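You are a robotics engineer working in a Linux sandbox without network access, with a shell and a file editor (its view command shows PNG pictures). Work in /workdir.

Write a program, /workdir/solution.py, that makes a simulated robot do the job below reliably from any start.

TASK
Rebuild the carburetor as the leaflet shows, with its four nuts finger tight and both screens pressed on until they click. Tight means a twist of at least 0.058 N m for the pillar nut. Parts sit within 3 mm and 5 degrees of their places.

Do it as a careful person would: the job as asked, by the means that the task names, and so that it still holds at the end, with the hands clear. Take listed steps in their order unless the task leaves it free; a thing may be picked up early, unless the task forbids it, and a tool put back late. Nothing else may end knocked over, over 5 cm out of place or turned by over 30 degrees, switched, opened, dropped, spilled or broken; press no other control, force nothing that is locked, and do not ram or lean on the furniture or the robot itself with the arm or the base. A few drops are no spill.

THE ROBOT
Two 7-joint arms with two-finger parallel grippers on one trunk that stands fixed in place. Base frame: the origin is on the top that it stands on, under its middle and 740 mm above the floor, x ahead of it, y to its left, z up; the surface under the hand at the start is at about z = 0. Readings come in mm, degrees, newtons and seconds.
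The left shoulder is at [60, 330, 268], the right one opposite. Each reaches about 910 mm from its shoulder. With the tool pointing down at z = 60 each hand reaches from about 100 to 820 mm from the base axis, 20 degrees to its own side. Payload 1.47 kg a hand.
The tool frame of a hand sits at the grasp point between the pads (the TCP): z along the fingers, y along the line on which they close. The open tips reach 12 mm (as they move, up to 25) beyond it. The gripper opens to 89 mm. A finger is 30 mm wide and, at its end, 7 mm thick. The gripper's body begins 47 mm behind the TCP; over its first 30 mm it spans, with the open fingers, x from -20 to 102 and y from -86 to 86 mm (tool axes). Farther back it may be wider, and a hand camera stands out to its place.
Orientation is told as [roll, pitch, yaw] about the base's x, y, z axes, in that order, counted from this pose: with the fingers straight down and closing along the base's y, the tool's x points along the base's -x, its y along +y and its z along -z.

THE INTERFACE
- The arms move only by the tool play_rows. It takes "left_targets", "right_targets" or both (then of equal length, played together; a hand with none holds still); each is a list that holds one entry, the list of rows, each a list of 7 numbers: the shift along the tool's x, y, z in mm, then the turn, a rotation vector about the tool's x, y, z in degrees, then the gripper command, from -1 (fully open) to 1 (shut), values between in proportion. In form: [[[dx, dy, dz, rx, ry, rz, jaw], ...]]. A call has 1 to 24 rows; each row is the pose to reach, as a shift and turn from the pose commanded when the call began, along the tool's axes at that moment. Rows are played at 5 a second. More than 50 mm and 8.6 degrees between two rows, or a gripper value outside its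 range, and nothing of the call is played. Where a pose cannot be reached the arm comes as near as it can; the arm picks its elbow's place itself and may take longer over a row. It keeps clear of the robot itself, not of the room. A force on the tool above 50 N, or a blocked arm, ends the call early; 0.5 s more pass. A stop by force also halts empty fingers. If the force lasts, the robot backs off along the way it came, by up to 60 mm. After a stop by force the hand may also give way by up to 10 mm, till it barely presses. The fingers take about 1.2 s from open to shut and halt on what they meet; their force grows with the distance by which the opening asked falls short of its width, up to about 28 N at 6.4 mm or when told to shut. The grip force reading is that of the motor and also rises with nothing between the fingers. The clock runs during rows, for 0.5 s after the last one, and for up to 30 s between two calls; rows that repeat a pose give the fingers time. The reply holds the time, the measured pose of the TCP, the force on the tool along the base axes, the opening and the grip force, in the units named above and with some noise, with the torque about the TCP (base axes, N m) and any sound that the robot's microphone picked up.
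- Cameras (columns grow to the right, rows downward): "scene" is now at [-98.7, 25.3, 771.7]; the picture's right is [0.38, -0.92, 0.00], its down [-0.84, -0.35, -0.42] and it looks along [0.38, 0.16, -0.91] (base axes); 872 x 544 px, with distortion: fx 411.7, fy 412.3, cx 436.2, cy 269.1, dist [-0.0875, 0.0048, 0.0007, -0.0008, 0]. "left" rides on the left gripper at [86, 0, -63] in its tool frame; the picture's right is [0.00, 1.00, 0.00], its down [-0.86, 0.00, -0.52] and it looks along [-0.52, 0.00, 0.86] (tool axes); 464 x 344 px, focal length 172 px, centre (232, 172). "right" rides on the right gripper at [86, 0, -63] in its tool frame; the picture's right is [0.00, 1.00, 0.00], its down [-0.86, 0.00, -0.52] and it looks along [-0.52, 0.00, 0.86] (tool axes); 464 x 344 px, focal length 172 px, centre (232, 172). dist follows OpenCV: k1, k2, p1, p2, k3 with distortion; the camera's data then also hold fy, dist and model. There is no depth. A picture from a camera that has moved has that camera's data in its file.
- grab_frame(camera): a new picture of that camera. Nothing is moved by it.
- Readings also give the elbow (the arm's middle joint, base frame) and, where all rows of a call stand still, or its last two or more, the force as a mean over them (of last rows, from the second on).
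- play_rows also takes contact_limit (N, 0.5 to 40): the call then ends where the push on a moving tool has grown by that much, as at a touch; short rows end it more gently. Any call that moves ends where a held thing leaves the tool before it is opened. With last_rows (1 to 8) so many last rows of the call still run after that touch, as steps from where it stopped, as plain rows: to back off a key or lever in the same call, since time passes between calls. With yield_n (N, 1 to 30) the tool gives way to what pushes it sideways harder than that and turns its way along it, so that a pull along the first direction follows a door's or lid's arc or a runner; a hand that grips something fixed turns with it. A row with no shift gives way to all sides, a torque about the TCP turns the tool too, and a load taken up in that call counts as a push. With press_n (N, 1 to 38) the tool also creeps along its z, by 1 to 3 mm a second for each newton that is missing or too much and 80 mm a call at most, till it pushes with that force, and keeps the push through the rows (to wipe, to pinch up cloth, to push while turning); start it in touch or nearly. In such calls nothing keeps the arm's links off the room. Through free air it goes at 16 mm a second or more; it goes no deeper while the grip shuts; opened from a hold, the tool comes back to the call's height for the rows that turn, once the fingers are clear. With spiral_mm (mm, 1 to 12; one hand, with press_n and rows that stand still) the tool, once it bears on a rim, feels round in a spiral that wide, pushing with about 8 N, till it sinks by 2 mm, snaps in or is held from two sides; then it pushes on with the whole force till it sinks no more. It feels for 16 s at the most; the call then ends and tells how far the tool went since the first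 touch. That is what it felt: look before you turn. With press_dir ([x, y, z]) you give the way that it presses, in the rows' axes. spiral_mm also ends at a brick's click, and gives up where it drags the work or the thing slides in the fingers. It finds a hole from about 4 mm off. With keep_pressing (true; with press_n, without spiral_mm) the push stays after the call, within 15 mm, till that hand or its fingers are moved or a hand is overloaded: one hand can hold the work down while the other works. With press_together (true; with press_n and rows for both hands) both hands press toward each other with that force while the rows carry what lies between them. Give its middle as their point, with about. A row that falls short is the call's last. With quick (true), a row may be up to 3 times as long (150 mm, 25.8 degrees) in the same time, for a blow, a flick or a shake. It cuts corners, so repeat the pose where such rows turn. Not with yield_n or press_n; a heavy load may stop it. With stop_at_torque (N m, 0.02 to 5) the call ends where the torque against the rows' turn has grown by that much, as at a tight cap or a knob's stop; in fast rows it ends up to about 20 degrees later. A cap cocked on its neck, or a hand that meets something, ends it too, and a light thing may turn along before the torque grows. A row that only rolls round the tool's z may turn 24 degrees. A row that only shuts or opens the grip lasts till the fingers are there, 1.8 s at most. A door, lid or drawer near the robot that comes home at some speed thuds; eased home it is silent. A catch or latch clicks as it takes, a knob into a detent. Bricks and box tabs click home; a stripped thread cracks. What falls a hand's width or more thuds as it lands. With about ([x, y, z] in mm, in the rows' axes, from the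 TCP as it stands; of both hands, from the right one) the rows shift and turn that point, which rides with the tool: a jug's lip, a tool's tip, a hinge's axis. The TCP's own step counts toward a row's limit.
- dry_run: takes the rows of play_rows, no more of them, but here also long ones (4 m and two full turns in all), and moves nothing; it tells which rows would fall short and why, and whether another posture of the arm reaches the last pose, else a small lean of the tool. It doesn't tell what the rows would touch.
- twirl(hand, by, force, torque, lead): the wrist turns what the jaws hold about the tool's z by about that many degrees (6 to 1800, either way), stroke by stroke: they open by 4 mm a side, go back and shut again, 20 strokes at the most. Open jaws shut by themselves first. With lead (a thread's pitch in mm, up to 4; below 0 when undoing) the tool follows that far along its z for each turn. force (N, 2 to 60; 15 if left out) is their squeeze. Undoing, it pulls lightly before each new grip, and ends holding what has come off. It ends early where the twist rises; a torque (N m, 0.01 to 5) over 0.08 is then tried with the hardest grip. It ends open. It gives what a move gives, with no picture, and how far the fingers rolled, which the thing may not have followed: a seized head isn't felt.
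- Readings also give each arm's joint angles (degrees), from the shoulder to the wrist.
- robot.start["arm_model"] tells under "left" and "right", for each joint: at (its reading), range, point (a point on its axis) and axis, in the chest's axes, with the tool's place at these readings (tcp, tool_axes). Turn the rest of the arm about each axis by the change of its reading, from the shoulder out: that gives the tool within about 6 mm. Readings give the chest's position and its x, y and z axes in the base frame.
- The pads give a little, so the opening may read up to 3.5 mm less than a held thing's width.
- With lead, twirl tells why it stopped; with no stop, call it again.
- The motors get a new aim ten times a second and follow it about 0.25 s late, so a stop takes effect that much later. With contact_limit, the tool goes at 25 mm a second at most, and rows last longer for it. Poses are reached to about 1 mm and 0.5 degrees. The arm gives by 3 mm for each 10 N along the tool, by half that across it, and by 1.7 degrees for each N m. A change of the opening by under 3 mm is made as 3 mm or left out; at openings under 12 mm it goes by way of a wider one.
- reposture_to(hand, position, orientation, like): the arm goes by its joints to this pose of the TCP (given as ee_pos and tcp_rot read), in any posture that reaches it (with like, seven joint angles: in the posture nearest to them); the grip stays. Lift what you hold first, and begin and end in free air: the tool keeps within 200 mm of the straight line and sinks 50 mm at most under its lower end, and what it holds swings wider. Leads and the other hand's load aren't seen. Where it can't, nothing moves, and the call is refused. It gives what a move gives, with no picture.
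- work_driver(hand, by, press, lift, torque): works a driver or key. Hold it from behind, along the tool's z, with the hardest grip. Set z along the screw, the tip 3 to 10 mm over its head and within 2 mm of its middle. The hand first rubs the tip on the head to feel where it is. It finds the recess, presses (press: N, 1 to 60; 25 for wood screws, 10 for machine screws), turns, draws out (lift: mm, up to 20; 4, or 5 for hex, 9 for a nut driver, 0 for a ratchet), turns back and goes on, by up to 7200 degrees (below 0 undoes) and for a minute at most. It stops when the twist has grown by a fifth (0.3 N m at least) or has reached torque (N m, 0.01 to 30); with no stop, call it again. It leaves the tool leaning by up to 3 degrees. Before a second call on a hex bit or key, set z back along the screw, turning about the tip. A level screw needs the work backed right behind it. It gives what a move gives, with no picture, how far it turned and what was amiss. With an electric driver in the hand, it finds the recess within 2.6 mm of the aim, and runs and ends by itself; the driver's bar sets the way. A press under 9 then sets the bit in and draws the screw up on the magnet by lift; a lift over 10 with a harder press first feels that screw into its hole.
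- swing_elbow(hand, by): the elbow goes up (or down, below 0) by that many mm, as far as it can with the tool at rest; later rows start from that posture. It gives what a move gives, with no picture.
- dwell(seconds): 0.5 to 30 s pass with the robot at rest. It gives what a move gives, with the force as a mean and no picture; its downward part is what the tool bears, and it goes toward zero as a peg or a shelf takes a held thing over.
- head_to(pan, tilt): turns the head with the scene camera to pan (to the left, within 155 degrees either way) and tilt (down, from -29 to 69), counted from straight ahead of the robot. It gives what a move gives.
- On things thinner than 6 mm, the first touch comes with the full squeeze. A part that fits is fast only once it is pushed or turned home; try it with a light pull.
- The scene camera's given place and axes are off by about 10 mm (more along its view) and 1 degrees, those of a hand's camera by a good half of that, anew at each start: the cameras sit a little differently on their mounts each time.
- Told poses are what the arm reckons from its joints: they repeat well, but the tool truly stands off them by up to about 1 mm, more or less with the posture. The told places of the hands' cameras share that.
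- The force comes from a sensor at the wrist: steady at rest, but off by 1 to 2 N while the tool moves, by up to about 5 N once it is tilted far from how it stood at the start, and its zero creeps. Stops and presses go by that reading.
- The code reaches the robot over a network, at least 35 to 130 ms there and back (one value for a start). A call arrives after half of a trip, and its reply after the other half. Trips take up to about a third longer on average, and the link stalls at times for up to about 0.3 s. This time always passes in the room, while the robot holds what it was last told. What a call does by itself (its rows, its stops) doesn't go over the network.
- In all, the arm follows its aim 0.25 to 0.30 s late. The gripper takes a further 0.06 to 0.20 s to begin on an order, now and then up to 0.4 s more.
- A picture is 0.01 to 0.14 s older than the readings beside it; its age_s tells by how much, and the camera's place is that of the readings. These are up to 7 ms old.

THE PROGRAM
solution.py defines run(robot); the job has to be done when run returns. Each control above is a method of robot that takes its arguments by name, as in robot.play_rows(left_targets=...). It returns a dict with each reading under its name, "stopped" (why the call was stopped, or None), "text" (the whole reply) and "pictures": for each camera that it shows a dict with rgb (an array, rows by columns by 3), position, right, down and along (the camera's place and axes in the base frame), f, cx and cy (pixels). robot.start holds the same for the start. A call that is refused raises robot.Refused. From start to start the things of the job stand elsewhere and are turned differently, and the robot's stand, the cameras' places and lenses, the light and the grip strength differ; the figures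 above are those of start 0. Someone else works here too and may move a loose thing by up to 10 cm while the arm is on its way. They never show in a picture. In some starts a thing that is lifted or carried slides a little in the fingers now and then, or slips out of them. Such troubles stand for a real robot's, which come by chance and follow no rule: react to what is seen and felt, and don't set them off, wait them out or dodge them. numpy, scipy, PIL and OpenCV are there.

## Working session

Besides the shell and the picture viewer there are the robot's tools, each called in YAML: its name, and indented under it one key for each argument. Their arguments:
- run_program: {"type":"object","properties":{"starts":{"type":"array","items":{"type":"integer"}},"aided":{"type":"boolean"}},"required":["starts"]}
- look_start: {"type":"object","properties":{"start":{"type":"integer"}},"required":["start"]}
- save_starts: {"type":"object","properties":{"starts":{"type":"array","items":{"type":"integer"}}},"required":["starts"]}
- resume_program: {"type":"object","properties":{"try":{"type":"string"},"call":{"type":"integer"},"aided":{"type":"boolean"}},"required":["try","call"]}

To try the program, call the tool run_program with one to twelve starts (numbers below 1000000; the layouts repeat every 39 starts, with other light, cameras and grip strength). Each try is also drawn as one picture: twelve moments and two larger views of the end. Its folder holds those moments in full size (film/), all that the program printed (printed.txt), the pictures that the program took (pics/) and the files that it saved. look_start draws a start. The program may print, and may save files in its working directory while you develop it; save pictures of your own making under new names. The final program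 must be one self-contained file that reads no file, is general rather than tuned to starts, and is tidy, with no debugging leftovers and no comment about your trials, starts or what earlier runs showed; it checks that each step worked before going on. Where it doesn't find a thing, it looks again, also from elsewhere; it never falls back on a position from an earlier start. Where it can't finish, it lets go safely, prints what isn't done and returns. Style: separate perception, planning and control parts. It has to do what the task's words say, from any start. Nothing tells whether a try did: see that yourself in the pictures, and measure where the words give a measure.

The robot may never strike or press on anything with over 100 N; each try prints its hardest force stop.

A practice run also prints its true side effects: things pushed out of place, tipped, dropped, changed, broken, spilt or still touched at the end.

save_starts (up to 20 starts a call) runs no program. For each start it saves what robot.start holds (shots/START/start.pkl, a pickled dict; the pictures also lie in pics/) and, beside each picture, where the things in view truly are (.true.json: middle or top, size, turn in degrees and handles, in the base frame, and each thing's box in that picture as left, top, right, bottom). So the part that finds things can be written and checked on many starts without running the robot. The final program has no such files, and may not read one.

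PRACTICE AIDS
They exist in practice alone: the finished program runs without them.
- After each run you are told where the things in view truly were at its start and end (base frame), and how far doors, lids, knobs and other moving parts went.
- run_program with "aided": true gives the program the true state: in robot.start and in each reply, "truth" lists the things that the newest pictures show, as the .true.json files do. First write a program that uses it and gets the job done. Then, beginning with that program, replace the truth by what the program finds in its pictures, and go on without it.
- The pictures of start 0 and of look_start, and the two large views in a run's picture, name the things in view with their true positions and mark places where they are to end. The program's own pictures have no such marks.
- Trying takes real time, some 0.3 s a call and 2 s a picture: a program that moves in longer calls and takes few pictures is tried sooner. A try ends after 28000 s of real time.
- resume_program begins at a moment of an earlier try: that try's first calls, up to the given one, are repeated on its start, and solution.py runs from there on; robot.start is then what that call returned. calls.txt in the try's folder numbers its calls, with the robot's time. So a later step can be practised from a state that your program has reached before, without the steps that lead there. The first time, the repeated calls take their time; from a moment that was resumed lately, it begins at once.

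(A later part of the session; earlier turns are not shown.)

```bash
cd /workdir/dev; cat p7_job.py
```

```text
class Fitter:
    """Takes the parts one by one and fits them to the body."""

    def __init__(self, crew):
        self.crew, self.room = crew, crew.room
        self.placed, self.last_seen = {}, {}
        self.cover_offset = np.eye(4)
        self.attempt, self.failures = [], []

    def fit(self, seat):
        """Fills a seat and fastens the part there, starting afresh after each setback."""
        setback, setbacks = None, 0
        for _ in range(20):
            try:
                if setback:
                    self.recover(seat, setback)
                setback = None
                if seat not in self.placed:
                    self.advance(seat)
                if seat in self.placed:
                    return self.fasten(seat)
            except Setback as trouble:
                print(f"Setback: {trouble}.")
                note("SETBACK", self.crew.working.pose[:3, 3], self.crew.working.gap)
                setback, setbacks = trouble, setbacks + 1
                if setbacks > 7:
                    break
        raise Setback(f"the {seat.kind.name} could not be fitted")

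    def recover(self, seat, setback):
        """Gets the hand clear and empty, and forgets what is no longer known."""
        arm, room = self.crew.working, self.room
        if isinstance(setback, Lost):
            self.forget(setback.part, setback.near)
        else:
            self.failures += self.attempt
        self.attempt = []
        arm.follow([raised(arm.pose, 45)], pace=0.3)
        if arm.load:
            self.put_aside(arm)
        if isinstance(setback, Lost) and apart(shift(*setback.near), seat.pose(room.body.pose, 0)) < seat.kind.shape.radius:
            self.inspect(seat, setback.part)

    def forget(self, part, near):
        """Marks a part as one that has to be found anew near a place."""
        self.room.things = [thing for thing in self.room.things if thing is not part]
        self.placed = {seat: thing for seat, thing in self.placed.items() if thing is not part}
        self.last_seen[part.kind] = near

    def advance(self, seat):
        """Does what comes next for an empty seat: finds a part, stands it up, moves it aside or mounts it."""
        kind, hold, room = seat.kind, HOLDS[seat.kind], self.room
        parts = [thing for thing in room.things if thing.kind is kind and thing not in self.placed.values()]
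        if not parts or kind in self.last_seen:
            near = self.last_seen.pop(kind, room.body.pose[:2, 3])
            return self.crew.seek(kind, near)
        end = seat.pose(room.body.pose, seat.let_go)
        goals = [(end @ turn(z=yaw), 0.0) for yaw in range(0, 360, kind.period if kind.period > 60 else 15)]
        direct = [transfer for part in parts if part.upright
                  for transfer in plan_transfers(room, self.arm_costs(seat), part, hold, grips_from_above(hold), goals)
                  if kind is not NUT or transfer.pick.chain.can_screw(transfer.posture)]
        transfer = next(filter(None, map(self.first_workable, self.choices(parts, direct))), None)
        if not transfer:
            self.crew.misses.append((kind, parts[0].middle[:2]))
            raise Lost(parts[0], parts[0].middle, "can't be reached")
        if isinstance(transfer, Push):
            self.push(transfer)
        elif transfer in direct:
            self.mount(self.pick(transfer), seat, transfer)
        else:
            self.put_down(self.pick(transfer), transfer.goal, transfer.posture)

    def choices(self, parts, direct):
        """Lists of transfers to choose from: easy direct ones, then those by way of an open spot, then pushes."""
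        yield [transfer for transfer in direct if transfer.pick.cost < 7]
        later = 2 + min((transfer.cost - transfer.pick.cost for transfer in direct), default=0)
        costs = {chain: cost + later for chain, cost in self.arm_costs().items()}
        for part in parts:
            yield direct + plan_detours(self.room, costs, part)
        for part in parts:
            yield plan_pushes(self.room, costs, part)

    def arm_costs(self, seat=None):
        """For each arm, a cost for a change of arms and for screwing close to its own foot."""
        def cramped(arm):
            return seat and seat.kind is NUT and arm.chain.radius(seat.pose(self.room.body.pose, 0)) < 215

        return {arm.chain: 1.5 * (arm is not self.crew.working) + 3 * bool(cramped(arm)) for arm in self.crew.hands}

    def arm_of(self, pick):
        return next(arm for arm in self.crew.arms if arm.chain is pick.chain)

    def first_workable(self, transfers):
        """The best of some transfers that a dry run bears out, or None. Those like failed ones come last."""
        def likeness(transfer, others):
            return sum(transfer.pick.chain is chain and effort(bad, pose, 8, 12) < 1
                       for chain, bad in others for pose in (transfer.pick.pose(), transfer.end))

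        refused, unwound = [], []
        for transfer in sorted(transfers, key=lambda transfer: transfer.cost + 3 * likeness(transfer, self.failures)):
            if len(refused) < 30 and not likeness(transfer, refused):
                pick, arm = transfer.pick, self.arm_of(transfer.pick)
                self.crew.call(arm)
                snag = self.rehearse(arm, transfer)
                if snag is not None and arm not in unwound and (abs(arm.posture[2]) > 60 or len(refused) > 1):
                    self.crew.unwind(arm)
                    unwound.append(arm)
                    snag = self.rehearse(arm, transfer)
                if snag is None:
                    note("PLAN", pick.part.kind.name, pick.part.pose[:2, 3].round(), arm.side, transfer.cost, pick.cost, "lean", round(lean(pick.pose())), round(lean(transfer.end)), "lead", pick.lead.round(), "gap", pick.hold.open_gap, "to", transfer.goal[:3, 3].round(), arm.posture.round())
                    self.attempt = [(arm.chain, pick.pose())]
                    return transfer
                refused.append((arm.chain, snag))
        return None

    def rehearse(self, arm, transfer):
        """The pose of a transfer that a dry run doesn't get to, or None if all is in reach."""
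        pick, end, skin = transfer.pick, transfer.end, hand_skin(transfer.pick.hold.open_gap)
        there = thinned(plan_way(self.room, arm.chain, arm.pose, arm.posture, pick.pose(1), pick.posture, skin), 10)
        onward = [] if isinstance(transfer, Push) else [pick.pose(1), *thinned(plan_way(
            self.room, arm.chain, pick.pose(1), pick.posture, raised(end, 45), transfer.posture, skin, low=True), 11)]
        if arm.reaches(*there, pick.pose(), *onward, end):
            return None
        return end if arm.reaches(*there, pick.pose()) else pick.pose()

    def push(self, transfer):
        """Slides a part over the bench. It may stray from the fingertips' way, so it is looked for afterwards."""
        pick, arm = transfer.pick, self.arm_of(transfer.pick)
        self.crew.travel(arm, pick.pose(1), pick.posture, pick.hold.open_gap)
        if not arm.feel(pick.pose(), pace=0.08):
            arm.feel(transfer.end, limit=20)
            note(" pushed", LOG["reply"]["stopped"], arm.pose[:3, 3] - transfer.end[:3, 3])
            arm.move(pick.pose(), pace=0.3)
        arm.move(pick.pose(1), pace=0.3)
        self.failures += self.attempt
        self.forget(pick.part, transfer.goal[:2, 3])

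    def pick(self, transfer):
        """Takes a part, and returns the arm that holds it."""
        pick = transfer.pick
        arm, part, hold = self.arm_of(pick), pick.part, pick.hold

        def missed(what):
            self.crew.misses.append((part.kind, part.middle[:2]))
            self.failures += self.attempt
            return Lost(part, part.middle, what)

        self.crew.travel(arm, pick.pose(1), pick.posture, hold.open_gap)
        pose = locate(self.crew.look(arm), part)
        if pose is None:
            raise missed("isn't where it was")
        part.pose = pose
        arm.move(pick.pose(1 - 9 / np.linalg.norm(pick.lead)), pace=0.3)
        if arm.feel(pick.pose(), pace=0.08) and effort(arm.pose, pick.pose(), 3, 90) > 1:
            arm.follow([pick.pose(1)], pace=0.3)
            raise missed("is blocked, or has been moved")
        arm.set_gap(hold.width - hold.squeeze)
        if arm.gap > hold.width + 1:
            note(" closing again", arm.gap)
            arm.play([raised(arm.commanded, 0.7)] * 4)
        held = inverse(arm.pose) @ part.pose
        held[1, 3] = 0
        note(" gripped", arm.gap, LOG["reply"][arm.side + "_gripper_force"], arm.force, arm.pose[:3, 3] - pick.pose()[:3, 3])
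        if not hold.fits(arm.gap):
            arm.set_gap(hold.open_gap)
            arm.follow([pick.pose(1)], pace=0.3)
            raise missed("didn't come between the fingers")
        self.room.things.remove(part)
        arm.load = Load(part, held, arm.gap)
        arm.move(shift(*pick.lead) @ arm.commanded, pace=0.3)
        self.attempt = [(arm.chain, transfer.end)]
        return arm

    def put_aside(self, arm):
        """Puts what a hand holds on an open spot, the same way up as it is held."""
        part, grip = arm.load.part, inverse(arm.load.pose)
        rest = np.eye(4) if part.upright else part.shape.grounded(pose_of(axes=part.pose[:3, :3]))
        goals = [(self.room.best_posture(arm.chain, goal @ grip), cost, goal)
                 for goal, cost in open_goals(self.room, part, rest, arm.pose[:2, 3])]
        (posture, _), _, goal = min(goals, key=lambda goal: goal[0][1] + goal[1])
        self.put_down(arm, goal, posture)

    def put_down(self, arm, goal, posture):
        part, end = arm.load.part, goal @ inverse(arm.load.pose)
        self.crew.travel(arm, raised(end, 30), posture)
        arm.feel(raised(end, -4), limit=3)
        part.pose = shift(*(arm.pose @ arm.load.pose)[:2, 3] - goal[:2, 3]) @ goal
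        part.shape = part.kind.shape if part.upright else part.kind.shape.fallen
        note(" put down", (arm.pose @ arm.load.pose)[:3, 3] - goal[:3, 3], arm.force)
        arm.let_go(13)
        self.room.things.append(part)
        arm.rise(45)

    def sight_body(self, view):
        """The body's pose as this hand sees it, by the cover once that is on."""
        covered = any(seat.kind is COVER for seat in self.placed)
        shape, offset = (COVER.shape, self.cover_offset) if covered else (BODY, np.eye(4))
        pose = refine([view], shape, self.room.body.pose @ offset, (1.5, 1.5, 0.5, 0, 0, 0.3))
        note(" site", (pose @ inverse(offset))[:3, 3] - self.room.body.pose[:3, 3], support([view], shape, pose)[0])
        return pose @ inverse(offset)

    def mount(self, arm, seat, transfer):
        """Brings the held part over its seat and feels it in."""
        kind, part, body = seat.kind, arm.load.part, self.room.body.pose
        spin, load = inverse(seat.pose(body, seat.let_go)) @ transfer.goal, arm.load

        def aim(z, offset=np.eye(4)):
            return seat.pose(body, z) @ offset @ spin @ inverse(load.pose)

        def height():
            return (inverse(body) @ arm.pose @ load.pose)[2, 3]

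        self.crew.travel(arm, plan_stand_off(self.room, arm.chain, aim(seat.hover), kind), transfer.posture)
        view = self.crew.look(arm)
        LOG["views"][-1].update(kind=kind.name, held=load.pose, role="hover")
        load.pose = locate_in_hand(view, kind.shape, load.pose, kind.period > 60)
        note(" held", load.pose[:3, 3] - LOG["views"][-1]["held"][:3, 3], arm.gap)
        view.screens.append((inverse(view.tool @ load.pose), part.shape.bounds))
        body = self.sight_body(view)
        arm.move(aim(seat.hover), pace=0.3)
        arm.feel(aim(seat.approach), pace=1.0)
        for offset in FEELING_PATTERN:
            if offset is not FEELING_PATTERN[0]:
                clear = max(height() + 1, seat.enters + 2)
                arm.move(raised(arm.commanded, clear - height()), aim(clear, offset), pace=0.1)
            before = np.inf
            while before - 0.5 > height() > seat.deep_enough:
                before = height()
                if before > seat.past_rim + 1.5:
                    arm.feel(raised(arm.commanded, seat.past_rim - before), limit=3, pace=0.016)
                else:
                    arm.feel(raised(arm.commanded, seat.deepest - before), limit=6)
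                note(" lowered", bool(LOG["reply"]["stopped"]), offset[:2, 3], (inverse(seat.pose(body, 0)) @ arm.pose @ load.pose)[:3, 3], arm.force)
            if height() <= seat.deep_enough:
                break
        else:
            raise Setback(f"the {kind.name} doesn't go in")
        self.record(seat, part, spin)
        if kind is NUT:
            return
        arm.let_go()
        if not seat.bottoms_out:
            self.see_sunk(arm, load.width)
        arm.rise(42)
        if kind is SCREEN:
            return
        view = self.crew.look(arm)
        LOG["views"][-1].update(kind=kind.name, seat=seat.pose(body, seat.home) @ spin, role="after")
        if not shows_seated(view, kind, seat.pose(body, seat.home) @ spin):
            raise Lost(part, part.pose[:3, 3], "doesn't show in its seat")
        if kind is COVER:
            self.cover_offset = inverse(body) @ refine([view], COVER.shape, body, (1, 1, 0.2, 0, 0, 0.5))
            note(" cover offset", self.cover_offset[:3, 3], heading(self.cover_offset))

    def record(self, seat, part, spin=np.eye(4)):
        part.shape, part.pose = seat.kind.shape, seat.pose(self.room.body.pose, seat.home) @ spin
        self.room.things.append(part)
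        self.placed[seat] = part
        self.last_seen.pop(seat.kind, None)

    def inspect(self, seat, part):
        """Finds out whether a part that was lost right over its seat sits in it after all."""
        pose = seat.pose(self.room.body.pose, seat.home)
        if seat.kind in (NUT, SCREEN):
            top = DOME_TOP if seat.kind is SCREEN else seat.home + NUT_HEIGHT
            arm = self.come_over(seat, top + 22, 20 * (seat.kind is SCREEN))
            there = self.touch_top(arm, top - 6)
            arm.follow([raised(arm.pose, 25)], pace=0.3)
        else:
            views = self.crew.look_at(np.array([[*pose[:2, 3], DECK + 5]]), 3.3, (DECK + 115, DECK + 150))
            there = any(shows_seated(view, seat.kind, pose) for view in views)
        note("INSPECT", seat.kind.name, there)
        if there:
            self.record(seat, part)

    def see_sunk(self, arm, width):
        """Makes sure that a part which was let go in its hole has sunk below the fingertips."""
        low = arm.pose
        arm.set_gap(width - 5)
        note(" sunk?", width - arm.gap)
        if arm.gap < width - 3:
            return
        arm.set_gap(width + 9)
        arm.move(raised(low, 22), pace=0.3)
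        arm.set_gap(width - 14)
        for twist in (5, -5, 0):
            if not arm.feel(raised(low, 1.2), limit=9):
                return
            arm.follow([raised(arm.pose, -1) @ turn(z=twist), raised(arm.pose, -1)], pace=0.1)
        raise Setback("a part is stuck in the mouth of its hole")

    def fasten(self, seat):
        if seat.kind is NUT:
            self.screw_down(seat)
        elif seat.kind is SCREEN:
            self.press_on(seat)

    def come_over(self, seat, height, gap):
        """Brings the handiest arm's fingertips to a height over a seat, and returns that arm."""
        at, costs, options = seat.pose(self.room.body.pose, height + tip_reach(gap))[:3, 3], self.arm_costs(seat), []
        for arm in self.crew.hands:
            for yaw in range(-180, 180, 15):
                pose = hand_at(*at, heading(arm.pose) + yaw)
                posture, cost = self.room.best_posture(arm.chain, pose)
                if cost < np.inf and seat.kind is NUT and not arm.chain.can_screw(posture):
                    cost += 10
                options.append((cost + costs[arm.chain] + abs(yaw) / 45, arm, pose, posture))
        _, arm, pose, posture = min(options, key=lambda option: option[0])
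        if arm is self.crew.working and effort(arm.pose, pose, 12, 2) < 1:
            arm.move(raised(arm.commanded, at[2] - arm.commanded[2, 3]), pace=0.3, gap=gap)
        else:
            self.crew.travel(arm, pose, posture, gap)
        return arm

    def touch_top(self, arm, lowest):
        """Feels down to a height over the body. Returns the height at which the fingertips meet something, or 0."""
        def height():
            return arm.pose[2, 3] - tip_reach(arm.gap) - DECK

        return height() if arm.feel(raised(arm.commanded, lowest - height()), limit=3, pace=0.06) else 0

    def screw_down(self, seat):
        """Turns a nut until it is tight, and feels whether it has gone all the way down."""
        arm, hold, nut = self.crew.working, HOLDS[NUT], self.placed[seat]
        if not arm.load:
            arm = self.come_over(seat, seat.rests + NUT_HEIGHT + 18, hold.open_gap)
            if self.touch_top(arm, seat.rests + hold.tips - 2):
                raise Setback("the fingers don't get round a pillar nut")
            arm.set_gap(0)
        start, tight = arm.commanded, False
        for call in range(1, 13):
            tight = arm.twirl(720, FINGER_TIGHT)
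            note(" after twirl", arm.pose[:3, 3] - start[:3, 3], wrap(heading(arm.pose) - heading(start)), arm.gap, arm.posture)
            if arm.gap < hold.width / 2:
                raise Lost(nut, nut.pose[:3, 3], "isn't on its stud")
            if tight:
                break
            arm.follow([pose_of(raised(start, -min(call, 2))[:3, 3], arm.pose[:3, :3])])
        arm.follow([raised(arm.pose, 26)], pace=0.3)
        arm.set_gap(0)
        top = self.touch_top(arm, seat.home + NUT_HEIGHT - 6)
        note(" nut proud", top - seat.home - NUT_HEIGHT, arm.force)
        arm.follow([raised(arm.pose, 25)], pace=0.3)
        if not top:
            raise Lost(nut, nut.pose[:3, 3], "isn't on its stud")
        if not tight or top > seat.home + NUT_HEIGHT + 2.5:
            raise Setback("a pillar nut isn't screwed home")

    def press_on(self, seat):
        """Presses a screen on its dome until it snaps over the trumpet's rim."""
        arm, screen = self.come_over(seat, DOME_TOP + 18, 20), self.placed[seat]
        top = self.touch_top(arm, DOME_TOP - 6)
        note(" touched", top)
        if not top:
            raise Lost(screen, screen.pose[:3, 3], "isn't on its trumpet")
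        snapped = any(arm.press(force) for force in (14, 21, 28, 35))
        note(" pressed", snapped, arm.pose[2, 3] - tip_reach(arm.gap) - DECK, arm.force, LOG["reply"].get("heard"))
        arm.follow([raised(arm.pose, 35)], pace=0.3)
        if not snapped:
            raise Setback("a screen doesn't snap on")

    def stand_down(self):
        """Leaves the hands empty and clear of the work."""
        arm = self.crew.working
        try:
            if arm.load:
                arm.follow([raised(arm.pose, 45)], pace=0.3)
                self.put_aside(arm)
            self.crew.park(arm)
        except Setback as setback:
            print(f"Setback: {setback}.")


def run(robot):
    try:
        crew = Crew(robot)
        crew.survey()
    except Setback as setback:
        print(f"Nothing is fitted: {setback}.")
        return
    work(Fitter(crew), [seat for step in STEPS for seat in step])


def work(fitter, seats):
    """Fills the seats in their order, as far as that can be done."""
    for done, seat in enumerate(seats):
        note("checkpoint", fitter)
        try:
            fitter.fit(seat)
        except Setback as setback:
            print(f"Stopped: {setback}. Not done: {', '.join(left.kind.name for left in seats[done:])}.")
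            break
    else:
        print("The carburetor is rebuilt.")
    fitter.stand_down()
```

```bash
cd /workdir/dev; cat p5_arm.py
```

```text
# ======================================================================================
# Control
# ======================================================================================

ROW_SHIFT, ROW_TURN, ROWS_A_CALL = 48.0, 7.4, 24


class Setback(Exception):
    """A step did not work as it should."""


class Lost(Setback):
    """A part is no longer where it was thought to be."""

    def __init__(self, part, near, what):
        super().__init__(f"the {part.kind.name} {what}")
        self.part, self.near = part, np.array(near[:2])


@dataclass
class Load:
    """A part between the fingers."""
    part: Thing
    pose: np.ndarray      # in the tool frame
    width: float


class Arm:
    """One arm with its gripper and its camera."""

    def __init__(self, robot, side):
        self.robot, self.side = robot, side
        self.chain = Chain(robot.start["arm_model"][side], np.array(robot.start["chest position"], float))
        self.mount, self.white, self.load = CAMERA_MOUNT, np.zeros(3), None
        self.read(robot.start)
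        self.jaw = 1 - 2 * min(self.gap / FULL_GAP, 1.0)

    def read(self, reply, ordered=None):
        """Takes in a reply. The measured pose scatters round the commanded one, so that is only eased toward it."""
        reading = {name: np.array(reply[f"{self.side}_{name}"], float)
                   for name in ("ee_pos", "tcp_rot", "finger_gap", "gripper_force", "joint angles")}
        axes = Rotation.from_euler("xyz", reading["tcp_rot"], degrees=True).as_matrix()
        self.pose = pose_of(reading["ee_pos"], axes) @ HAND_DOWN
        on_track = ordered is not None and not reply["stopped"] and effort(ordered, self.pose, 3, 1.5) < 1
        self.commanded = between(ordered, self.pose, 0.3) if on_track else self.pose
        self.gap, self.posture = float(reading["finger_gap"]), reading["joint angles"]
        self.pinches = self.gap > 3 and reading["gripper_force"] > 0.5
        return reply

    @property
    def twisted(self):
        """Whether the shoulder has wound itself up, as it does bit by bit over many moves."""
        return abs(self.posture[0]) > 145 or abs(self.posture[2]) > 85

    def order(self, control, **arguments):
        try:
            return control(**arguments)
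        except self.robot.Refused as refusal:
            raise Setback(f"the {self.side} arm refused: {refusal}") from refusal

    def rows(self, poses):
        steps = [inverse(self.commanded) @ pose for pose in poses]
        return {f"{self.side}_targets": [[[*map(float, np.r_[step[:3, 3], rotation_vector(step)]), float(self.jaw)]
                                          for step in steps]]}

    def play(self, poses, **options):
        reply = self.send(poses, **options)
        if self.load and (self.gap < self.load.width - 5 or "left the tool" in (reply["stopped"] or "")):
            self.send([self.commanded] * 5)
            note("  after slip", self.gap, self.load.width, LOG["reply"][self.side + "_gripper_force"])
            if self.pinches and self.gap > self.load.width - 5:
                raise Setback(f"the {self.load.part.kind.name} slid in the fingers")
            load, self.load = self.load, None
            raise Lost(load.part, (self.pose @ load.pose)[:3, 3], "slipped out of the fingers")
        return reply

    def send(self, poses, **options):
        return self.read(self.order(self.robot.play_rows, **self.rows(poses), **options), poses[-1])

    def skin(self, gap=None):
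        """Points all over the hand, at any opening up to the given one, and over what it holds."""
        skin = hand_skin(round(self.gap))
        if gap is not None:
            skin = np.vstack([skin, hand_skin(round(gap))])
        return np.vstack([skin, carry(self.load.pose, self.load.part.shape.bounds.skin(12))]) if self.load else skin

    def follow(self, corners, pace=1.0, gap=None, **options):
        """Moves through corner poses, easing in and out. Returns why it was stopped, if it was."""
        if gap is not None:
            self.jaw = 1 - 2 * min(gap / FULL_GAP, 1.0)
        corners = [self.commanded, *corners]
        marks = np.cumsum([0] + [effort(a, b, ROW_SHIFT * pace, ROW_TURN) + 1e-6 for a, b in zip(corners, corners[1:])])
        calls = int(np.ceil(marks[-1] / (ROWS_A_CALL - 4)))
        count = int(np.ceil(marks[-1] / calls)) + (3 if marks[-1] > 0.3 else 1)
        strides = np.minimum(np.minimum((np.arange(count) + 1) / 2, ((count - np.arange(count)) / 3) ** 2), 1)
        for call in range(calls):
            at = marks[-1] * (call + np.cumsum(strides) / strides.sum()) / calls
            legs = np.clip(np.searchsorted(marks, at) - 1, 0, len(corners) - 2)
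            poses = [between(corners[k], corners[k + 1], (s - marks[k]) / (marks[k + 1] - marks[k]))
                     for k, s in zip(legs, at)]
            if effort(self.commanded, poses[0], ROW_SHIFT, ROW_TURN) > 1:
                raise Setback(f"the {self.side} arm fell short on its way")
            stopped = self.play(poses, **options)["stopped"]
            if stopped:
                return stopped
        return None

    def move(self, *corners, within=3.0, **options):
        """Moves through free air to the last of some poses."""
        for way in (corners, corners[-1:]):
            stopped = self.follow(way, **options)
            if stopped:
                raise Setback(f"the {self.side} arm was stopped: {stopped}")
            if effort(self.pose, corners[-1], within, max(1.0, within / 2)) < 1:
                return
            if effort(self.pose, corners[-1], 40, 15) > 1:
                break
        if effort(self.pose, corners[-1], max(within, 3.0), 2.0) > 1:
            note("short", self.pose[:3, 3] - corners[-1][:3, 3], rotation_vector(self.pose @ inverse(corners[-1])), self.posture)
            raise Setback(f"the {self.side} arm fell short of its aim")

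    def rise(self, by, pace=0.4):
        self.move(raised(self.commanded, by), pace=pace)

    def set_gap(self, gap):
        self.jaw = 1 - 2 * np.clip(gap / FULL_GAP, 0, 1)
        self.play([self.commanded])

    def let_go(self, spare=9.0):
        width, self.load = self.load.width, None
        self.set_gap(width + spare)

    def feel(self, *corners, limit=4.0, pace=0.04):
        """Moves slowly through some poses. Returns whether a touch ended it."""
        return self.follow(corners, pace, contact_limit=limit) is not None

    def twirl(self, by, torque):
        """Turns a nut clockwise. Returns whether the twist rose to that torque. The fingers end shut if it is gone."""
        self.load = None
        reply = self.read(self.order(self.robot.twirl, hand=self.side, by=by, force=15, torque=torque, lead=0.8))
        self.jaw = 1 - 2 * self.gap / FULL_GAP
        note("  twirl", reply["text"][reply["text"].find("fingers rolled"):].replace("\n", " | ")[:200])
        return "rose to the torque" in (reply["stopped"] or "")

    def press(self, force):
        """Pushes along the fingers with that force. Returns whether something was heard to snap home."""
        return bool(self.play([self.commanded] * 8, press_n=force).get("heard"))

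    def reposture(self, posture):
        """Changes to another posture, with the hand ending where it is."""
        angles = Rotation.from_matrix((self.pose @ HAND_DOWN)[:3, :3]).as_euler("xyz", degrees=True)
        self.read(self.order(self.robot.reposture_to, hand=self.side, position=self.pose[:3, 3].tolist(),
                             orientation=angles.tolist(), like=posture.tolist()))

    def reaches(self, *poses):
        try:
            text = self.robot.dry_run(**self.rows(poses))["text"]
        except self.robot.Refused:
            return False
        if "every row is in reach" not in text:
            note("  dry run:", text.replace("\n", " | ")[:230])
        return "every row is in reach" in text

    def look(self, screens=()):
        picture = self.robot.grab_frame(camera=self.side)["pictures"][self.side]
        told = np.array([picture["right"], picture["down"], picture["along"]], float).T
        tool = pose_of(self.pose[:3, 3], Rotation.from_matrix(told @ CAMERA_MOUNT[:3, :3].T).as_matrix())
        view = View(picture, tool @ self.mount, tool, self.gap)
        view.white, view.screens = self.white, [*view.screens, *screens]
        return view
```

```bash
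cd /workdir/dev; sed -n 300,505p p4_plan.py
```

```text
def plan_survey(room, chains, view, cells, need, height=185.0, most=28):
    """For each arm, poses and postures that together show the cells with the needed pixels a square mm."""
    if not len(cells):
        return {chain: [] for chain in chains}
    low, high = cells.min(0) - 60, cells.max(0) + 61
    places = [(x, y) for x in np.arange(max(low[0], 140), max(high[0], 141), 60) for y in np.arange(low[1], high[1], 60)]
    poses = [hand_at(x, y, height, yaw) for x, y in places for yaw in range(0, 360, 45)]
    walls = [room.body, room.pole, *room.columns.values()]
    gains = np.zeros((len(poses), len(cells)), np.float32)
    for pose, gain in zip(poses, gains):
        camera = pose @ CAMERA_MOUNT
        points, way = carry(inverse(camera), cells), unit(camera[:3, 3] - cells)
        uv = view.pixels(points)
        seen = np.flatnonzero(((uv > 25) & (uv < view.size - 25)).all(1) & (way[:, 2] > 0.66))
        rays = (cells[seen] + way[seen] * np.array([15, 40, 70, 100, 130, 170])[:, None, None]).reshape(-1, 3)
        seen = seen[np.min([wall.distance(rays) for wall in walls], axis=0).reshape(6, -1).min(0) > 3]
        gain[seen] = np.minimum(view.focal[0] ** 2 * (camera[2, 3] - cells[seen, 2]) / points[seen, 2] ** 3, need / 2.2)
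    need, tours, worth = np.full(len(cells), need, np.float32), {chain: [] for chain in chains}, None
    while sum(map(len, tours.values())) < most:
        if worth is None:
            worth = np.minimum(gains, need).sum(1)
        k = worth.argmax()
        if worth[k] < max(0.3, 0.004 * len(cells)):
            break
        for chain in sorted(chains, key=lambda c: np.linalg.norm(poses[k][:2, 3] - c.shoulder[:2])):
            posture = viewpoint(room, chain, poses[k])
            if posture is not None and abs(posture[6]) < 140:
                tours[chain].append((poses[k], posture))
                need, worth = np.maximum(need - gains[k], 0), None
                break
        gains[k] = 0
        if worth is not None:
            worth[k] = 0
    return tours


def in_short_order(stops, pose, posture):
    """The stops in an order that wastes little travel."""
    def length(order):
        way = [(pose, posture), *order]
        return sum(max(apart(a, b) / ROW_SHIFT, abs(p[6] - q[6]) / ROW_TURN) for (a, p), (b, q) in zip(way, way[1:]))

    while True:
        orders = [stops[:i] + stops[i:j][::-1] + stops[j:] for j in range(len(stops) + 1) for i in range(j - 1)]
        best = min(orders, key=length, default=stops)
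        if length(best) > length(stops) - 0.1:
            return stops
        stops = best


@dataclass(frozen=True)
class Hold:
    """How a kind of part is held. Heights count from its foot."""
    width: float          # between the pads
    zone: tuple           # the heights between which the pads can bear on it
    tips: float           # the height of the fingertips when it is held from above
    yaws: tuple = tuple(range(0, 360, 15))
    floor: float = 0.0    # the fingertips must stay above this
    along: float = 0.0
    squeeze: float = 99.0
    narrowest: float = 0.0  # the least width, where it depends on how the part lies
    spare: float = 13.0   # how much wider the fingers open to get round it

    @property
    def open_gap(self):
        return self.width + self.spare

    def fits(self, gap):
        return (self.narrowest or self.width) - 5.5 < gap < self.width + 2.5


HOLDS = {CHOKE: Hold(37.5, (1, 25), 13),
         BOOSTER: Hold(37.5, (1, 23), 12, (0, 15, 30, 150, 165, 180, 195, 210, 330, 345)),
         EMULSION: Hold(10, (34, 48), 32),
         JET: Hold(8, (15, 28), 16),
         FLOAT: Hold(28, (3, 23), 14, (0, 180)),
         SPRING: Hold(15, (1, 20), 10.5),
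         PLUNGER: Hold(10.6, (26, 36), 26.5, floor=12),
         COVER: Hold(22, (7, 23), 9, (0, 180), floor=6, along=21),
         TRUMPET: Hold(48.5, (33, 36), 22, floor=5),
         NUT: Hold(12, (5, 46), 35, tuple(range(0, 360, 60))),
         SCREEN: Hold(56, (1, 11), 3.5, squeeze=4.5, narrowest=54)}
OTHER_HOLDS = {BOOSTER: Hold(46, (1, 23), 12, (45, 60, 75, 90, 105, 120, 135, 225, 240, 255, 270, 285, 300, 315), narrowest=37.5),
               FLOAT: Hold(66, (3, 22), 14, (90, 270)),
               NUT: Hold(13.8, (20, 46), 35, tuple(range(30, 360, 60)), narrowest=12)}


@dataclass(frozen=True, eq=False)
class Seat:
    """Where a part goes on the body. The heights are those of its foot."""
    kind: Kind
    at: tuple
    home: float
    enters: float = 0.0   # where it meets the rim, or the studs
    hover: float = STUD_TOP + 9
    yaw: float = 0.0
    proud: float = 0.0    # how far over its home it stays until it is fastened

    @property
    def rests(self):
        return self.home + self.proud

    @property
    def let_go(self):
        """The height at which the hand lets go: where the part rests, or where the fingertips come near the body."""
        return max(self.rests, 1.5 - HOLDS[self.kind].tips)

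    @property
    def bottoms_out(self):
        return self.let_go == self.rests

    @property
    def deepest(self):
        """The height down to which the hand feels its way."""
        return self.let_go - 2.5 * self.bottoms_out

    @property
    def deep_enough(self):
        return self.let_go + (3.5 if self.bottoms_out else 2)

    @property
    def approach(self):
        """The height from which the hand feels its way."""
        return max(self.enters + 4, self.deep_enough + 2)

    @property
    def past_rim(self):
        """The height down to which the hand goes very gently, since a touch on the rim may cock the part."""
        return max(self.enters - 4, self.deep_enough + 1)

    def pose(self, body, z):
        return body @ shift(*self.at, z) @ turn(z=self.yaw)


FEELING_PATTERN = [np.eye(4), *(turn(z=a) @ shift(r) @ turn(z=-a) for r, angles in (
    (1.2, (0, 180, 60, 240, 120, 300)), (2.3, range(15, 360, 36))) for a in angles)]
BELL_TOP = COVER_THICK + 36
DOME_TOP = BELL_TOP + 17
NUT_HEIGHT = 49.0
FINGER_TIGHT = 0.1    # N m
STEPS = [[Seat(CHOKE, at, -51) for at in BARRELS],
         [Seat(BOOSTER, at, -25) for at in BARRELS],
         [Seat(EMULSION, at, -49) for at in MAIN_WELLS],
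         [Seat(JET, at, -29) for at in IDLE_WELLS],
         [Seat(FLOAT, CHAMBER, -35, yaw=90)],
         [Seat(SPRING, PUMP_WELL, -44)],
         [Seat(PLUNGER, PUMP_WELL, -24)],
         [Seat(COVER, (0, 0), 0, STUD_TOP, STUD_TOP + 14)],
         [Seat(TRUMPET, at, COVER_THICK, STUD_TOP, 33) for at in BARRELS],
         [Seat(NUT, at, COVER_THICK + FLANGE_THICK, STUD_TOP, 40, proud=5) for at in STUDS],
         [Seat(SCREEN, at, BELL_TOP - 8, BELL_TOP, 66, proud=1) for at in BARRELS]]


@dataclass(frozen=True, eq=False)
class Pick:
    """One way to take hold of a part."""
    cost: float
    chain: Chain
    part: Thing
    hold: Hold
    grip: np.ndarray      # the tool's pose in the part's frame
    posture: np.ndarray
    lead: np.ndarray      # the straight step by which the hand comes and goes

    def pose(self, share=0.0):
        """The tool's pose at the part, or that share of the lead away from it."""
        return shift(*share * self.lead) @ self.part.pose @ self.grip


@dataclass(frozen=True, eq=False)
class Transfer:
    """One way to take a part from where it is to a goal."""
    cost: float
    pick: Pick
    goal: np.ndarray      # the part's pose at the end
    posture: np.ndarray

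    @property
    def end(self):
        return self.goal @ self.pick.grip


class Push(Transfer):
    """A transfer in which the part slides over the bench in front of the fingertips."""


def grips_from_above(hold):
    """For each turn of the hand, a stack of poses of the tool in a part's frame, and their costs."""
    return [(hand_at(hold.along, 0, hold.tips + tip_reach(hold.width), yaw)[None], np.zeros(1)) for yaw in hold.yaws]


def slanted_grips(hold, yaws, slants, rests):
    """Grips that lean round the closing axis and keep the fingertips off the bench in each resting pose."""
    line = np.arange(hold.zone[0], hold.zone[1] + 0.1, 0.5)
    across, up = (grid.ravel() for grid in np.meshgrid(np.arange(-20, 20.1, 1), np.arange(-8, hold.zone[1] + 14, 1)))
    patch, grips = np.round(across / 5) + 100 * np.round(up / 5), []
    for yaw in yaws:
        for slant in slants:
            axes = hand_at(hold.along, 0, 0, yaw) @ turn(y=slant)
            tips = carry(shift(hold.along) @ turn(z=yaw), np.c_[across, 0 * up, up])
            corners = tips + np.array([-15.5, 15.5])[:, None, None] * axes[:3, 0]
            clear = (corners[..., 2].min(0) > hold.floor + 1.5) | (hold.floor == 0)
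            for rest in rests:
                clear &= (carry(rest, corners)[..., 2].min(0) > min(1.4, hold.width / 11)) & ((rest @ axes)[2, 2] < -0.3)
            on_pad = (np.c_[0 * line + hold.along, 0 * line, line] - tips[:, None]) @ axes[:3, :3]
            bears = (np.abs(on_pad[..., 0]) < 14) & (on_pad[..., 2] < -1) & (on_pad[..., 2] > -24)
```

```bash
cd /workdir/dev; cat p6_crew.py; cat x5.py; cat p2_hand.py
```

```text
class Crew:
    """Moves the two arms about the room, one at a time, and looks for things with their cameras."""

    def __init__(self, robot):
        self.robot, self.working = robot, None
        self.arms = [Arm(robot, side) for side in ("left", "right")]
        self.room = Room([arm.chain for arm in self.arms], self.find_body())
        self.hands, self.misses = [], []

    def find_body(self):
        """The body's rough pose, from the first pictures or else from others of the head."""
        def spot(picture):
            axes = np.array([picture["right"], picture["down"], picture["along"]], float).T
            return spot_body(View(picture, pose_of(picture["position"], axes)))

        spots = [spot(picture) for picture in self.robot.start["pictures"].values()]
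        for pan in (0, 35, -35, 70):
            if max(score for _, score in spots) > 0.75:
                break
            self.robot.head_to(pan=pan, tilt=60)
            spots.append(spot(self.robot.grab_frame(camera="scene")["pictures"]["scene"]))
        pose, score = max(spots, key=lambda spot: spot[1])
        if score < 0.55:
            raise Setback("the carburetor's body is nowhere to be seen")
        return shift(*pose[:2, 3], DECK) @ turn(z=heading(pose))

    def call(self, arm):
        """Readies an arm for work, and makes room for it by parking the other one."""
        if self.working is not arm:
            self.park(*[other for other in self.arms if other is not arm])
            self.working = arm
        if arm.twisted and not arm.load:
            self.unwind(arm)

    def park(self, arm):
        """Swings an arm out to its own side."""
        bearing = 65 * np.sign(arm.chain.shoulder[1])
        yaw = bearing + np.clip(wrap(heading(arm.pose) - arm.chain.bearing(arm.pose)), -100, 100)
        pose = hand_at(*arm.chain.place(440, bearing, 320), yaw)
        self.steer(arm, pose, self.room.best_posture(arm.chain, pose)[0], within=30)

    def unwind(self, arm):
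        """Parks an arm and gives it its most relaxed posture there."""
        self.park(arm)
        posture = self.room.best_posture(arm.chain, arm.pose)[0]
        note("UNWIND", arm.side, arm.posture, posture)
        if posture is not None and np.abs(posture - arm.posture).max() > 20:
            arm.reposture(posture)

    def travel(self, arm, goal, posture, gap=None, within=3.0):
        self.call(arm)
        self.steer(arm, goal, posture, gap, within)

    def steer(self, arm, goal, posture, gap=None, within=3.0):
        """Takes a hand round all things to a goal, slowly where it starts or ends among them."""
        way = plan_way(self.room, arm.chain, arm.pose, arm.posture, goal, posture, arm.skin(gap), low=bool(arm.load))
        tight_start, tight_end = self.room.cramped(arm.chain, [arm.pose, goal], arm.skin(gap))
        if tight_start:
            arm.move(way[0], pace=0.3)
        arm.move(*way[:len(way) - tight_end], within=min(within, 2) if tight_end else within, gap=gap,
                 pace=0.6 if arm.load else 1.0)
        if tight_end and arm.feel(goal, pace=1.0):
            raise Setback(f"the {arm.side} hand met something on its way down")

    def look(self, arm):
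        return arm.look(self.room.screens())

    def look_from(self, arm, stops):
        """Views from some poses, or from as near to them as the hand gets."""
        views = []
        for pose, posture in in_short_order(stops, arm.pose, arm.posture):
            try:
                self.travel(arm, pose, posture, LOOKING_GAP, within=15)
            except Setback as setback:
                print(f"Setback: {setback}.")
            views.append(self.look(arm))
        return views

    def plan_views(self, cells, need, height=185.0):
        lens = View(self.robot.start["pictures"]["left"], np.eye(4))
        return plan_survey(self.room, [arm.chain for arm in self.hands], lens, cells, need, height)

    def look_at(self, cells, need, heights=(185.0,)):
        """Views that show some places with the needed detail, from the lowest height that gives several."""
        for height in heights:
            tours = self.plan_views(cells, need, height)
            if sum(map(len, tours.values())) > 1:
                break
        arms = sorted(self.hands, key=lambda arm: arm is not self.working)
        return [view for arm in arms for view in self.look_from(arm, tours[arm.chain])]

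    def learn_camera(self, arm):
        """Calibrates a hand's camera on the body, and returns the views that were taken for that."""
        room, views = self.room, []
        for higher, least in ((0, 0.8), (30, 0.6)):
            views += self.look_from(arm, plan_body_views(room, arm.chain, higher))
            arm.mount, room.body.pose, fit = calibrate(views, room.body.pose)
            note("calibrated", arm.side, len(views), fit, room.body.pose[:2, 3], heading(room.body.pose))
            if fit > least:
                arm.white[:] = deck_white(views, room.body.pose)
                for view in views:
                    view.screens += room.screens()
                return views
        raise Setback(f"the {arm.side} camera doesn't show the body clearly")

    def survey(self):
        """Finds all things round the body with the cameras of those hands that reach it."""
        room, views, middle = self.room, [], self.room.work_area()
        self.hands = [arm for arm in self.arms if len(plan_body_views(room, arm.chain)) >= 4]
        if not self.hands:
            raise Setback("the carburetor's body is out of reach")
        tours = self.plan_views(room.bench_cells(middle, WORK_REACH), 1.3)
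        for arm in self.hands:
            views += self.learn_camera(arm) + self.look_from(arm, tours[arm.chain])
        room.leaflet = Thing(LEAFLET, find_leaflet(views, room.body.pose))
        room.things = take_stock(views, middle - WORK_REACH - 30, middle + WORK_REACH + 30, room.is_bench)
        note("found", len(room.things))
        for kind in PARTS:
            for _ in range(kind.count - room.count(kind)):
                self.accept(self.follow_up(kind, views, middle, WORK_REACH, room.grounds(kind, strayed=False), []))

    def seek(self, kind, near):
        """Looks for one more part of a kind, in ever wider circles round a place."""
        room, views, sightings, highest = self.room, [], [], TALLEST_PART
        for middle, reach in ((near, 110), (near, 250), (room.work_area(), WORK_REACH + 70)):
            if highest < DECK and apart(shift(*middle), room.body.pose) < np.min(reach) + 30:
                views += self.look_from(self.working, plan_body_views(room, self.working.chain, 30))
                highest = np.inf
            views += self.look_at(room.bench_cells(middle, reach), 1.1)
            grounds = [ground for ground in room.grounds(kind, strayed=True) if ground.height < highest]
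            if any(sighting.sure for sighting in self.follow_up(kind, views, middle, reach, grounds, sightings)):
                break
        if not self.accept(sightings):
            raise Setback(f"one {kind.name} is nowhere to be seen")

    def follow_up(self, kind, views, middle, reach, grounds, sightings):
        """Looks closely where some views hint at a part of a kind, and adds what shows there to the sightings."""
        def doubt(at):
            return sum(other is kind and np.hypot(*(at[:2] - place)) < 10 for other, place in self.misses)

        known = [self.room.body, self.room.leaflet, *self.room.things]
        hints = [(score - 0.1 * doubt(at), at, ground) for ground in grounds
                 for score, at in suspects(views, middle - reach - 40, middle + reach + 40, ground, kind, known)
                 if all(np.linalg.norm(at - old.at) > 12 for old in sightings)]
        for _, at, ground in sorted(hints, key=lambda hint: -hint[0])[:4]:
            close = self.look_at(at[None] + kind.level / 2 * UP, 3.3, ground.height + np.array([85, 130, 185]))
            if not close or ground.height > TALLEST_PART:
                close = best_views(close + views, at + 10 * UP, 6)
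            score, part = recognise(close, kind, at, ground, known)
            sightings.append(Sighting(at, score - 0.03 * doubt(at), part))
            if sightings[-1].sure and not part.shape.fuzzy:
                break
        return sightings

    def accept(self, sightings):
        """Takes the best of some sightings for true, if it is likely at all. Returns whether it was."""
        best = max(sightings, key=lambda sighting: sighting.score, default=None)
        if best and best.likely:
            note("FOUND", best.part.kind.name, best.part.middle, round(lean(best.part.pose)), best.score)
            self.room.things.append(best.part)
        return bool(best and best.likely)




# experiment: a jet on the plate, then screens carried with several squeezes
def run(robot):
    crew = Crew(robot)
    crew.survey()
    fitter, room = Fitter(crew), crew.room
    if any(t.kind is JET and t.pose[2, 3] > 5 for t in room.things):
        room.things = [t for t in room.things if not (t.kind is JET and t.pose[2, 3] < 5)]
        try:
            fitter.fit(STEPS[3][0])
            note("DONE jet")
        except Setback as setback:
            print("FAILED", setback)
        return
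    seat = STEPS[10][0]
    for k in range(15):
        squeeze = (4.5, 7, 9.5)[k % 3]
        hold = replace(HOLDS[SCREEN], squeeze=squeeze, narrowest=58.5 - squeeze)
        try:
            if SCREEN in fitter.last_seen:
                crew.seek(SCREEN, fitter.last_seen.pop(SCREEN))
            options = []
            for part in [t for t in room.things if t.kind is SCREEN and t.upright]:
                goals = [(g, c) for g, c in open_goals(room, part, np.eye(4)) if apart(g, part.pose) > 80]
                options += plan_transfers(room, fitter.arm_costs(), part, hold, grips_from_above(hold), goals, 6)
            transfer = fitter.first_workable(options)
            if not transfer:
                note("no plan")
                break
            note("SQUEEZE", squeeze)
            arm = fitter.pick(transfer)
            arm.rise(60, 0.6)
            arm.look()
            fitter.put_down(arm, transfer.goal, transfer.posture)
            note("OK", squeeze)
        except Setback as setback:
            note("BAD", squeeze, setback)
            try:
                fitter.recover(seat, setback)
            except Setback:
                break
    fitter.stand_down()
# The hand: its camera's nominal place, and how far the fingertips reach beyond the TCP.
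CAMERA_MOUNT = pose_of((86, 0, -63), np.array([[0, 1, 0], [-0.8567, 0, -0.5158], [-0.5158, 0, 0.8567]]).T)
HAND_DOWN = turn(y=180)
FULL_GAP = 88.8


def tip_reach(gap):
    return float(np.interp(gap, (0, 22, 44, 56, 67, 78, FULL_GAP), (24.6, 25.2, 24.1, 22.4, 19.7, 16.3, 12.0)))


def finger_boxes(gap):
    """The fingers and their links in the tool frame."""
    tip, inner = tip_reach(gap), gap / 2
    return [box for side in (1, -1) for box in (
        Box((-15.5, side * (inner - 0.3), tip - 11), (15.5, side * (inner + 8), tip + 0.5)),
        Box((-15.5, side * (inner - 0.3), tip - 44), (15.5, side * (inner + 14), tip - 9)),
        Box((-17, side * (inner + 2), -75), (17, side * (inner + 24), tip - 40)))]


@lru_cache(maxsize=32)
def hand_skin(gap):
    """Points all over the hand and its camera in the tool frame, closest at the fingertips."""
    housing = [Box((-26, -54, -90), (28, 54, -45)), Box((-41, -54, -150), (41, 54, -90)),
               Box((-56, -20, -115), (-26, 20, -78)), Box((62, -20, -94), (106, 20, -46)),
               Box((30, -12, -125), (82, 12, -86))]
    pitches = [4, 7, 12] * 2 + [13] * len(housing)
    y, z = np.interp(gap, (8, 44, FULL_GAP), (59, 74, 89)), np.interp(gap, (8, 44, FULL_GAP), (-43, -52, -66))
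    knuckle = [(gap / 2 + 15, tip_reach(gap) - 36), (y - 8, z + 11), (y, z + 4), (y, z - 10), (54, -90)]
    links = [line((x, side * a[0], a[1]), (x, side * b[0], b[1]), pitch=6)[:, :3]
             for a, b in zip(knuckle, knuckle[1:]) for x in (-16, -5, 5, 16) for side in (1, -1)]
    return np.vstack(links + [box.skin(pitch) for box, pitch in zip(finger_boxes(gap) + housing, pitches)])


def hand_at(x, y, z, yaw):
    """The tool pointing down, with its camera on the side of that heading."""
    return shift(x, y, z) @ turn(z=yaw + 180) @ HAND_DOWN
```

```bash
cd /workdir; grep -h -A3 "SQUEEZE" runs/039_start*/notes.txt | grep -E "SQUEEZE|gripped" | paste - - | awk '{$1=$1};1' | head -70; echo; grep -h "gripped" runs/037_start*/notes.txt runs/033_start*/notes.txt | awk '{for(i=1;i<=NF;i++) if($i=="gripped") print $(i+2), $(i+1)}' | sort -n | head -20
```

```text
[76 149s] SQUEEZE 4.5 [83 194s] gripped 52.4 2.3 [ 0. -0.2 0.8] [-0.09 -0.04 0.4 ]
[91 209s] SQUEEZE 7 [96 220s] gripped 52.4 5.9 [-0.3 -2.3 6.4] [0.59 0.35 1.9 ]
[104 234s] SQUEEZE 9.5 [109 245s] gripped 48.4 4.4 [0.2 0.3 1. ] [-0.03 -0.34 -0.4 ]
[117 260s] SQUEEZE 4.5 [122 272s] gripped 52.4 1.8 [ 0.4 -0.2 0.6] [ 0.16 -0.48 0.5 ]
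[130 286s] SQUEEZE 7 [135 298s] gripped 50.8 3.9 [-0.4 -0.1 1.6] [-0.15 -0.04 0. ]
[143 312s] SQUEEZE 9.5 [148 324s] gripped 48.4 4.9 [ 0. -0.2 2.3] [0.35 0.8 0.6 ]
[159 352s] SQUEEZE 4.5 [177 395s] SQUEEZE 7
[183 408s] gripped 49.9 3.2 [0. 0.1 1.8] [ 0.08 -0.07 0.4 ] [191 422s] SQUEEZE 9.5
[196 437s] gripped 48.8 5.5 [-0.4 -0.9 3. ] [-0.25 -0.1 1.1 ] [206 463s] SQUEEZE 4.5
[211 474s] gripped 51.9 1.9 [-0.3 0.4 0.8] [-0.43 -0.09 0.7 ] [219 489s] SQUEEZE 7
[224 503s] gripped 50.4 3.7 [-0.1 -0.3 3.2] [-0.07 0.05 1.5 ] [234 530s] SQUEEZE 9.5
[239 541s] gripped 48.8 5.3 [-0.8 -0.6 3.6] [0.25 0.08 0.2 ] [247 556s] SQUEEZE 4.5
[252 570s] gripped 51.9 2.0 [0.1 0.1 0.7] [ 0.51 -0.06 0.1 ] [262 596s] SQUEEZE 7
[268 610s] gripped 50.4 3.8 [-0.2 -0.4 2.8] [-0.4 0.21 1.2 ] [291 637s] SQUEEZE 9.5
[297 652s] gripped 48.8 5.4 [0.4 0. 1.7] [-0.06 0.05 1. ] [72 129s] SQUEEZE 4.5
[78 168s] gripped 52.9 2.5 [-1.2 -0.6 0.9] [0.53 0.24 0.3 ] [86 185s] SQUEEZE 7
[91 195s] gripped 50.8 3.5 [-1.5 0.3 2.3] [0.04 0.54 0.6 ] [99 212s] SQUEEZE 9.5
[104 223s] gripped 48.3 5.2 [-1.1 -0.2 1.4] [-0.4 0.13 0.6 ] [112 240s] SQUEEZE 4.5
[117 252s] gripped 50.8 2.7 [-0.7 0.4 0.9] [-0.09 0.08 0.6 ] [132 277s] SQUEEZE 7
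[138 289s] gripped 50.5 3.4 [-1.3 -0.2 2.7] [-0.19 0.4 0.5 ] [146 306s] SQUEEZE 9.5
[151 318s] gripped 48.3 5.6 [-1.4 -0.3 2.3] [-0.49 0.17 1. ] [159 334s] SQUEEZE 4.5
[164 346s] gripped 52.9 1.7 [-1. 0.5 1.3] [0.21 0.23 0.4 ] [179 372s] SQUEEZE 7
[185 383s] gripped 50.5 3.6 [-1.3 0.6 2.8] [0.19 0.14 0.86] [193 400s] SQUEEZE 9.5
[198 412s] gripped 48.9 5.2 [-1.1 -0.1 2. ] [-0.6 0.88 0.8 ] [206 428s] SQUEEZE 4.5
[211 440s] gripped 52.4 2.4 [-0.9 -0.8 2.3] [-0.12 -0.38 1. ] [223 469s] SQUEEZE 7
[228 478s] gripped 50.5 3.7 [-0.8 -0.1 1.8] [0.34 0.38 0.5 ] [236 495s] SQUEEZE 9.5
[241 507s] gripped 48.3 5.3 [-0.8 0.4 0.9] [0.44 0.29 0.2 ] [249 523s] SQUEEZE 4.5
[254 536s] gripped 52.1 2.1 [-0.9 -0.6 1.8] [-0.02 0.55 0.4 ] [262 552s] SQUEEZE 7
[267 564s] gripped 50.0 3.8 [-0.9 -0.3 2.5] [-0.26 -0.19 0.9 ] [275 581s] SQUEEZE 9.5
[280 593s] gripped 48.3 4.2 [-0.7 -0.5 1.3] [ 0.4 -0.25 0.9 ] [64 105s] SQUEEZE 4.5
[69 145s] gripped 52.4 2.4 [-0.6 -0.3 0.4] [0.13 0.25 0.36] [94 172s] SQUEEZE 7
[100 186s] gripped 50.8 3.1 [-0.6 0. 0.4] [0.56 0.3 0.7 ] [108 200s] SQUEEZE 9.5
[113 210s] gripped 48.3 4.3 [-0.6 0. 0.9] [-0.39 0.2 0.6 ] [121 224s] SQUEEZE 4.5
[126 235s] gripped 52.4 2.3 [-0.1 -0.3 -0.4] [0.19 0.32 0.1 ] [135 251s] SQUEEZE 7
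[140 260s] gripped 50.4 2.8 [-0.7 -0.5 1.2] [-0.13 -0.04 0.9 ] [148 274s] SQUEEZE 9.5
[153 284s] gripped 48.1 4.4 [-0.2 0.2 -0.5] [ 0.09 -0.4 0. ] [161 299s] SQUEEZE 4.5
[166 309s] gripped 52.4 2.2 [-0.3 -0.2 0.3] [-0.01 -0.48 0.3 ] [174 323s] SQUEEZE 7
[179 333s] gripped 50.4 3.0 [-0.7 -0.1 1.3] [-0.36 -0.32 0.2 ] [188 349s] SQUEEZE 9.5
[193 358s] gripped 48.3 4.9 [-0.7 0.1 1.1] [ 0.19 -0.06 0.9 ] [201 372s] SQUEEZE 4.5
[206 382s] gripped 51.5 2.5 [-0.8 -0.8 1.7] [-0.35 0.44 0.6 ] [214 397s] SQUEEZE 7
[219 407s] gripped 50.4 2.5 [-0.3 -0.4 0.9] [-0.08 -0.01 0.4 ] [234 431s] SQUEEZE 9.5
[241 447s] gripped 48.8 4.2 [0.1 0.1 1.3] [-0.23 0.5 0.7 ] [267 469s] SQUEEZE 4.5
[272 480s] gripped 52.4 2.3 [-0.3 0.1 1.4] [0.77 0.48 0.8 ] [281 497s] SQUEEZE 7
[287 512s] gripped 50.4 3.4 [ 0. -0.3 0.7] [-0.09 0.29 0.8 ] [295 526s] SQUEEZE 9.5
[300 537s] gripped 49.2 8.5 [-4.7 -2.9 14.2] [0.8 0.77 2.9 ] [66 108s] SQUEEZE 4.5
[72 148s] gripped 51.9 2.2 [ 0.1 -0.1 1.2] [ 0.34 -0.26 0.2 ] [85 177s] SQUEEZE 7
[91 190s] gripped 49.9 3.4 [-0.5 0. 1. ] [0.21 0.1 0.3 ] [99 204s] SQUEEZE 9.5
[104 216s] gripped 48.8 4.5 [-0.7 0.1 2.2] [0.2 0.17 0.9 ] [112 230s] SQUEEZE 4.5
[117 239s] gripped 52.3 2.0 [-0.5 -0.1 1.9] [0.11 0.24 0.4 ] [125 253s] SQUEEZE 7
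[130 262s] gripped 50.3 3.2 [-0.8 -0.5 2.5] [-0.09 -0.38 0.7 ] [138 276s] SQUEEZE 9.5
[143 286s] gripped 48.8 3.9 [-0.2 0.1 2.5] [-0.35 0.36 0.8 ] [151 299s] SQUEEZE 4.5
[156 308s] gripped 51.9 2.8 [0. 0.2 2.2] [ 0.12 -0.59 0.9 ] [164 322s] SQUEEZE 7
[169 331s] gripped 50.3 3.8 [-1. -0.5 4. ] [0.03 0.38 1.2 ] [177 345s] SQUEEZE 9.5
[182 354s] gripped 48.8 4.1 [0.1 0. 2.3] [0.14 0.31 0.6 ] [190 368s] SQUEEZE 4.5
[195 377s] gripped 51.9 1.8 [ 0.1 -0.5 2.1] [ 0.37 -0.05 0.5 ] [203 391s] SQUEEZE 7
[208 400s] gripped 49.9 3.3 [-0.5 -0.4 2.4] [0.24 0.66 0.9 ] [216 414s] SQUEEZE 9.5
[221 423s] gripped 48.4 4.6 [0.2 0.1 2.5] [-0.14 0.53 0.9 ] [229 437s] SQUEEZE 4.5
[234 446s] gripped 51.9 2.5 [ 0.1 -0.4 2.2] [-0.21 0.34 0.4 ] [242 460s] SQUEEZE 7
[247 469s] gripped 49.9 3.7 [ 0. -0.7 2.6] [0. 0.28 0.6 ] [255 483s] SQUEEZE 9.5
[260 492s] gripped 48.8 4.2 [-0.6 -0.4 3.7] [ 0.03 -0.08 0.8 ]

0.0 53.3
1.2 52.4
1.3 52.9
1.4 52.3
1.6 52.0
1.7 52.4
1.8 52.0
1.8 52.4
1.9 52.4
1.9 52.5
2.0 51.9
2.0 52.4
2.0 52.5
2.1 52.0
2.1 52.4
2.1 52.5
2.1 52.8
2.2 51.9
2.2 52.4
2.2 52.4
```

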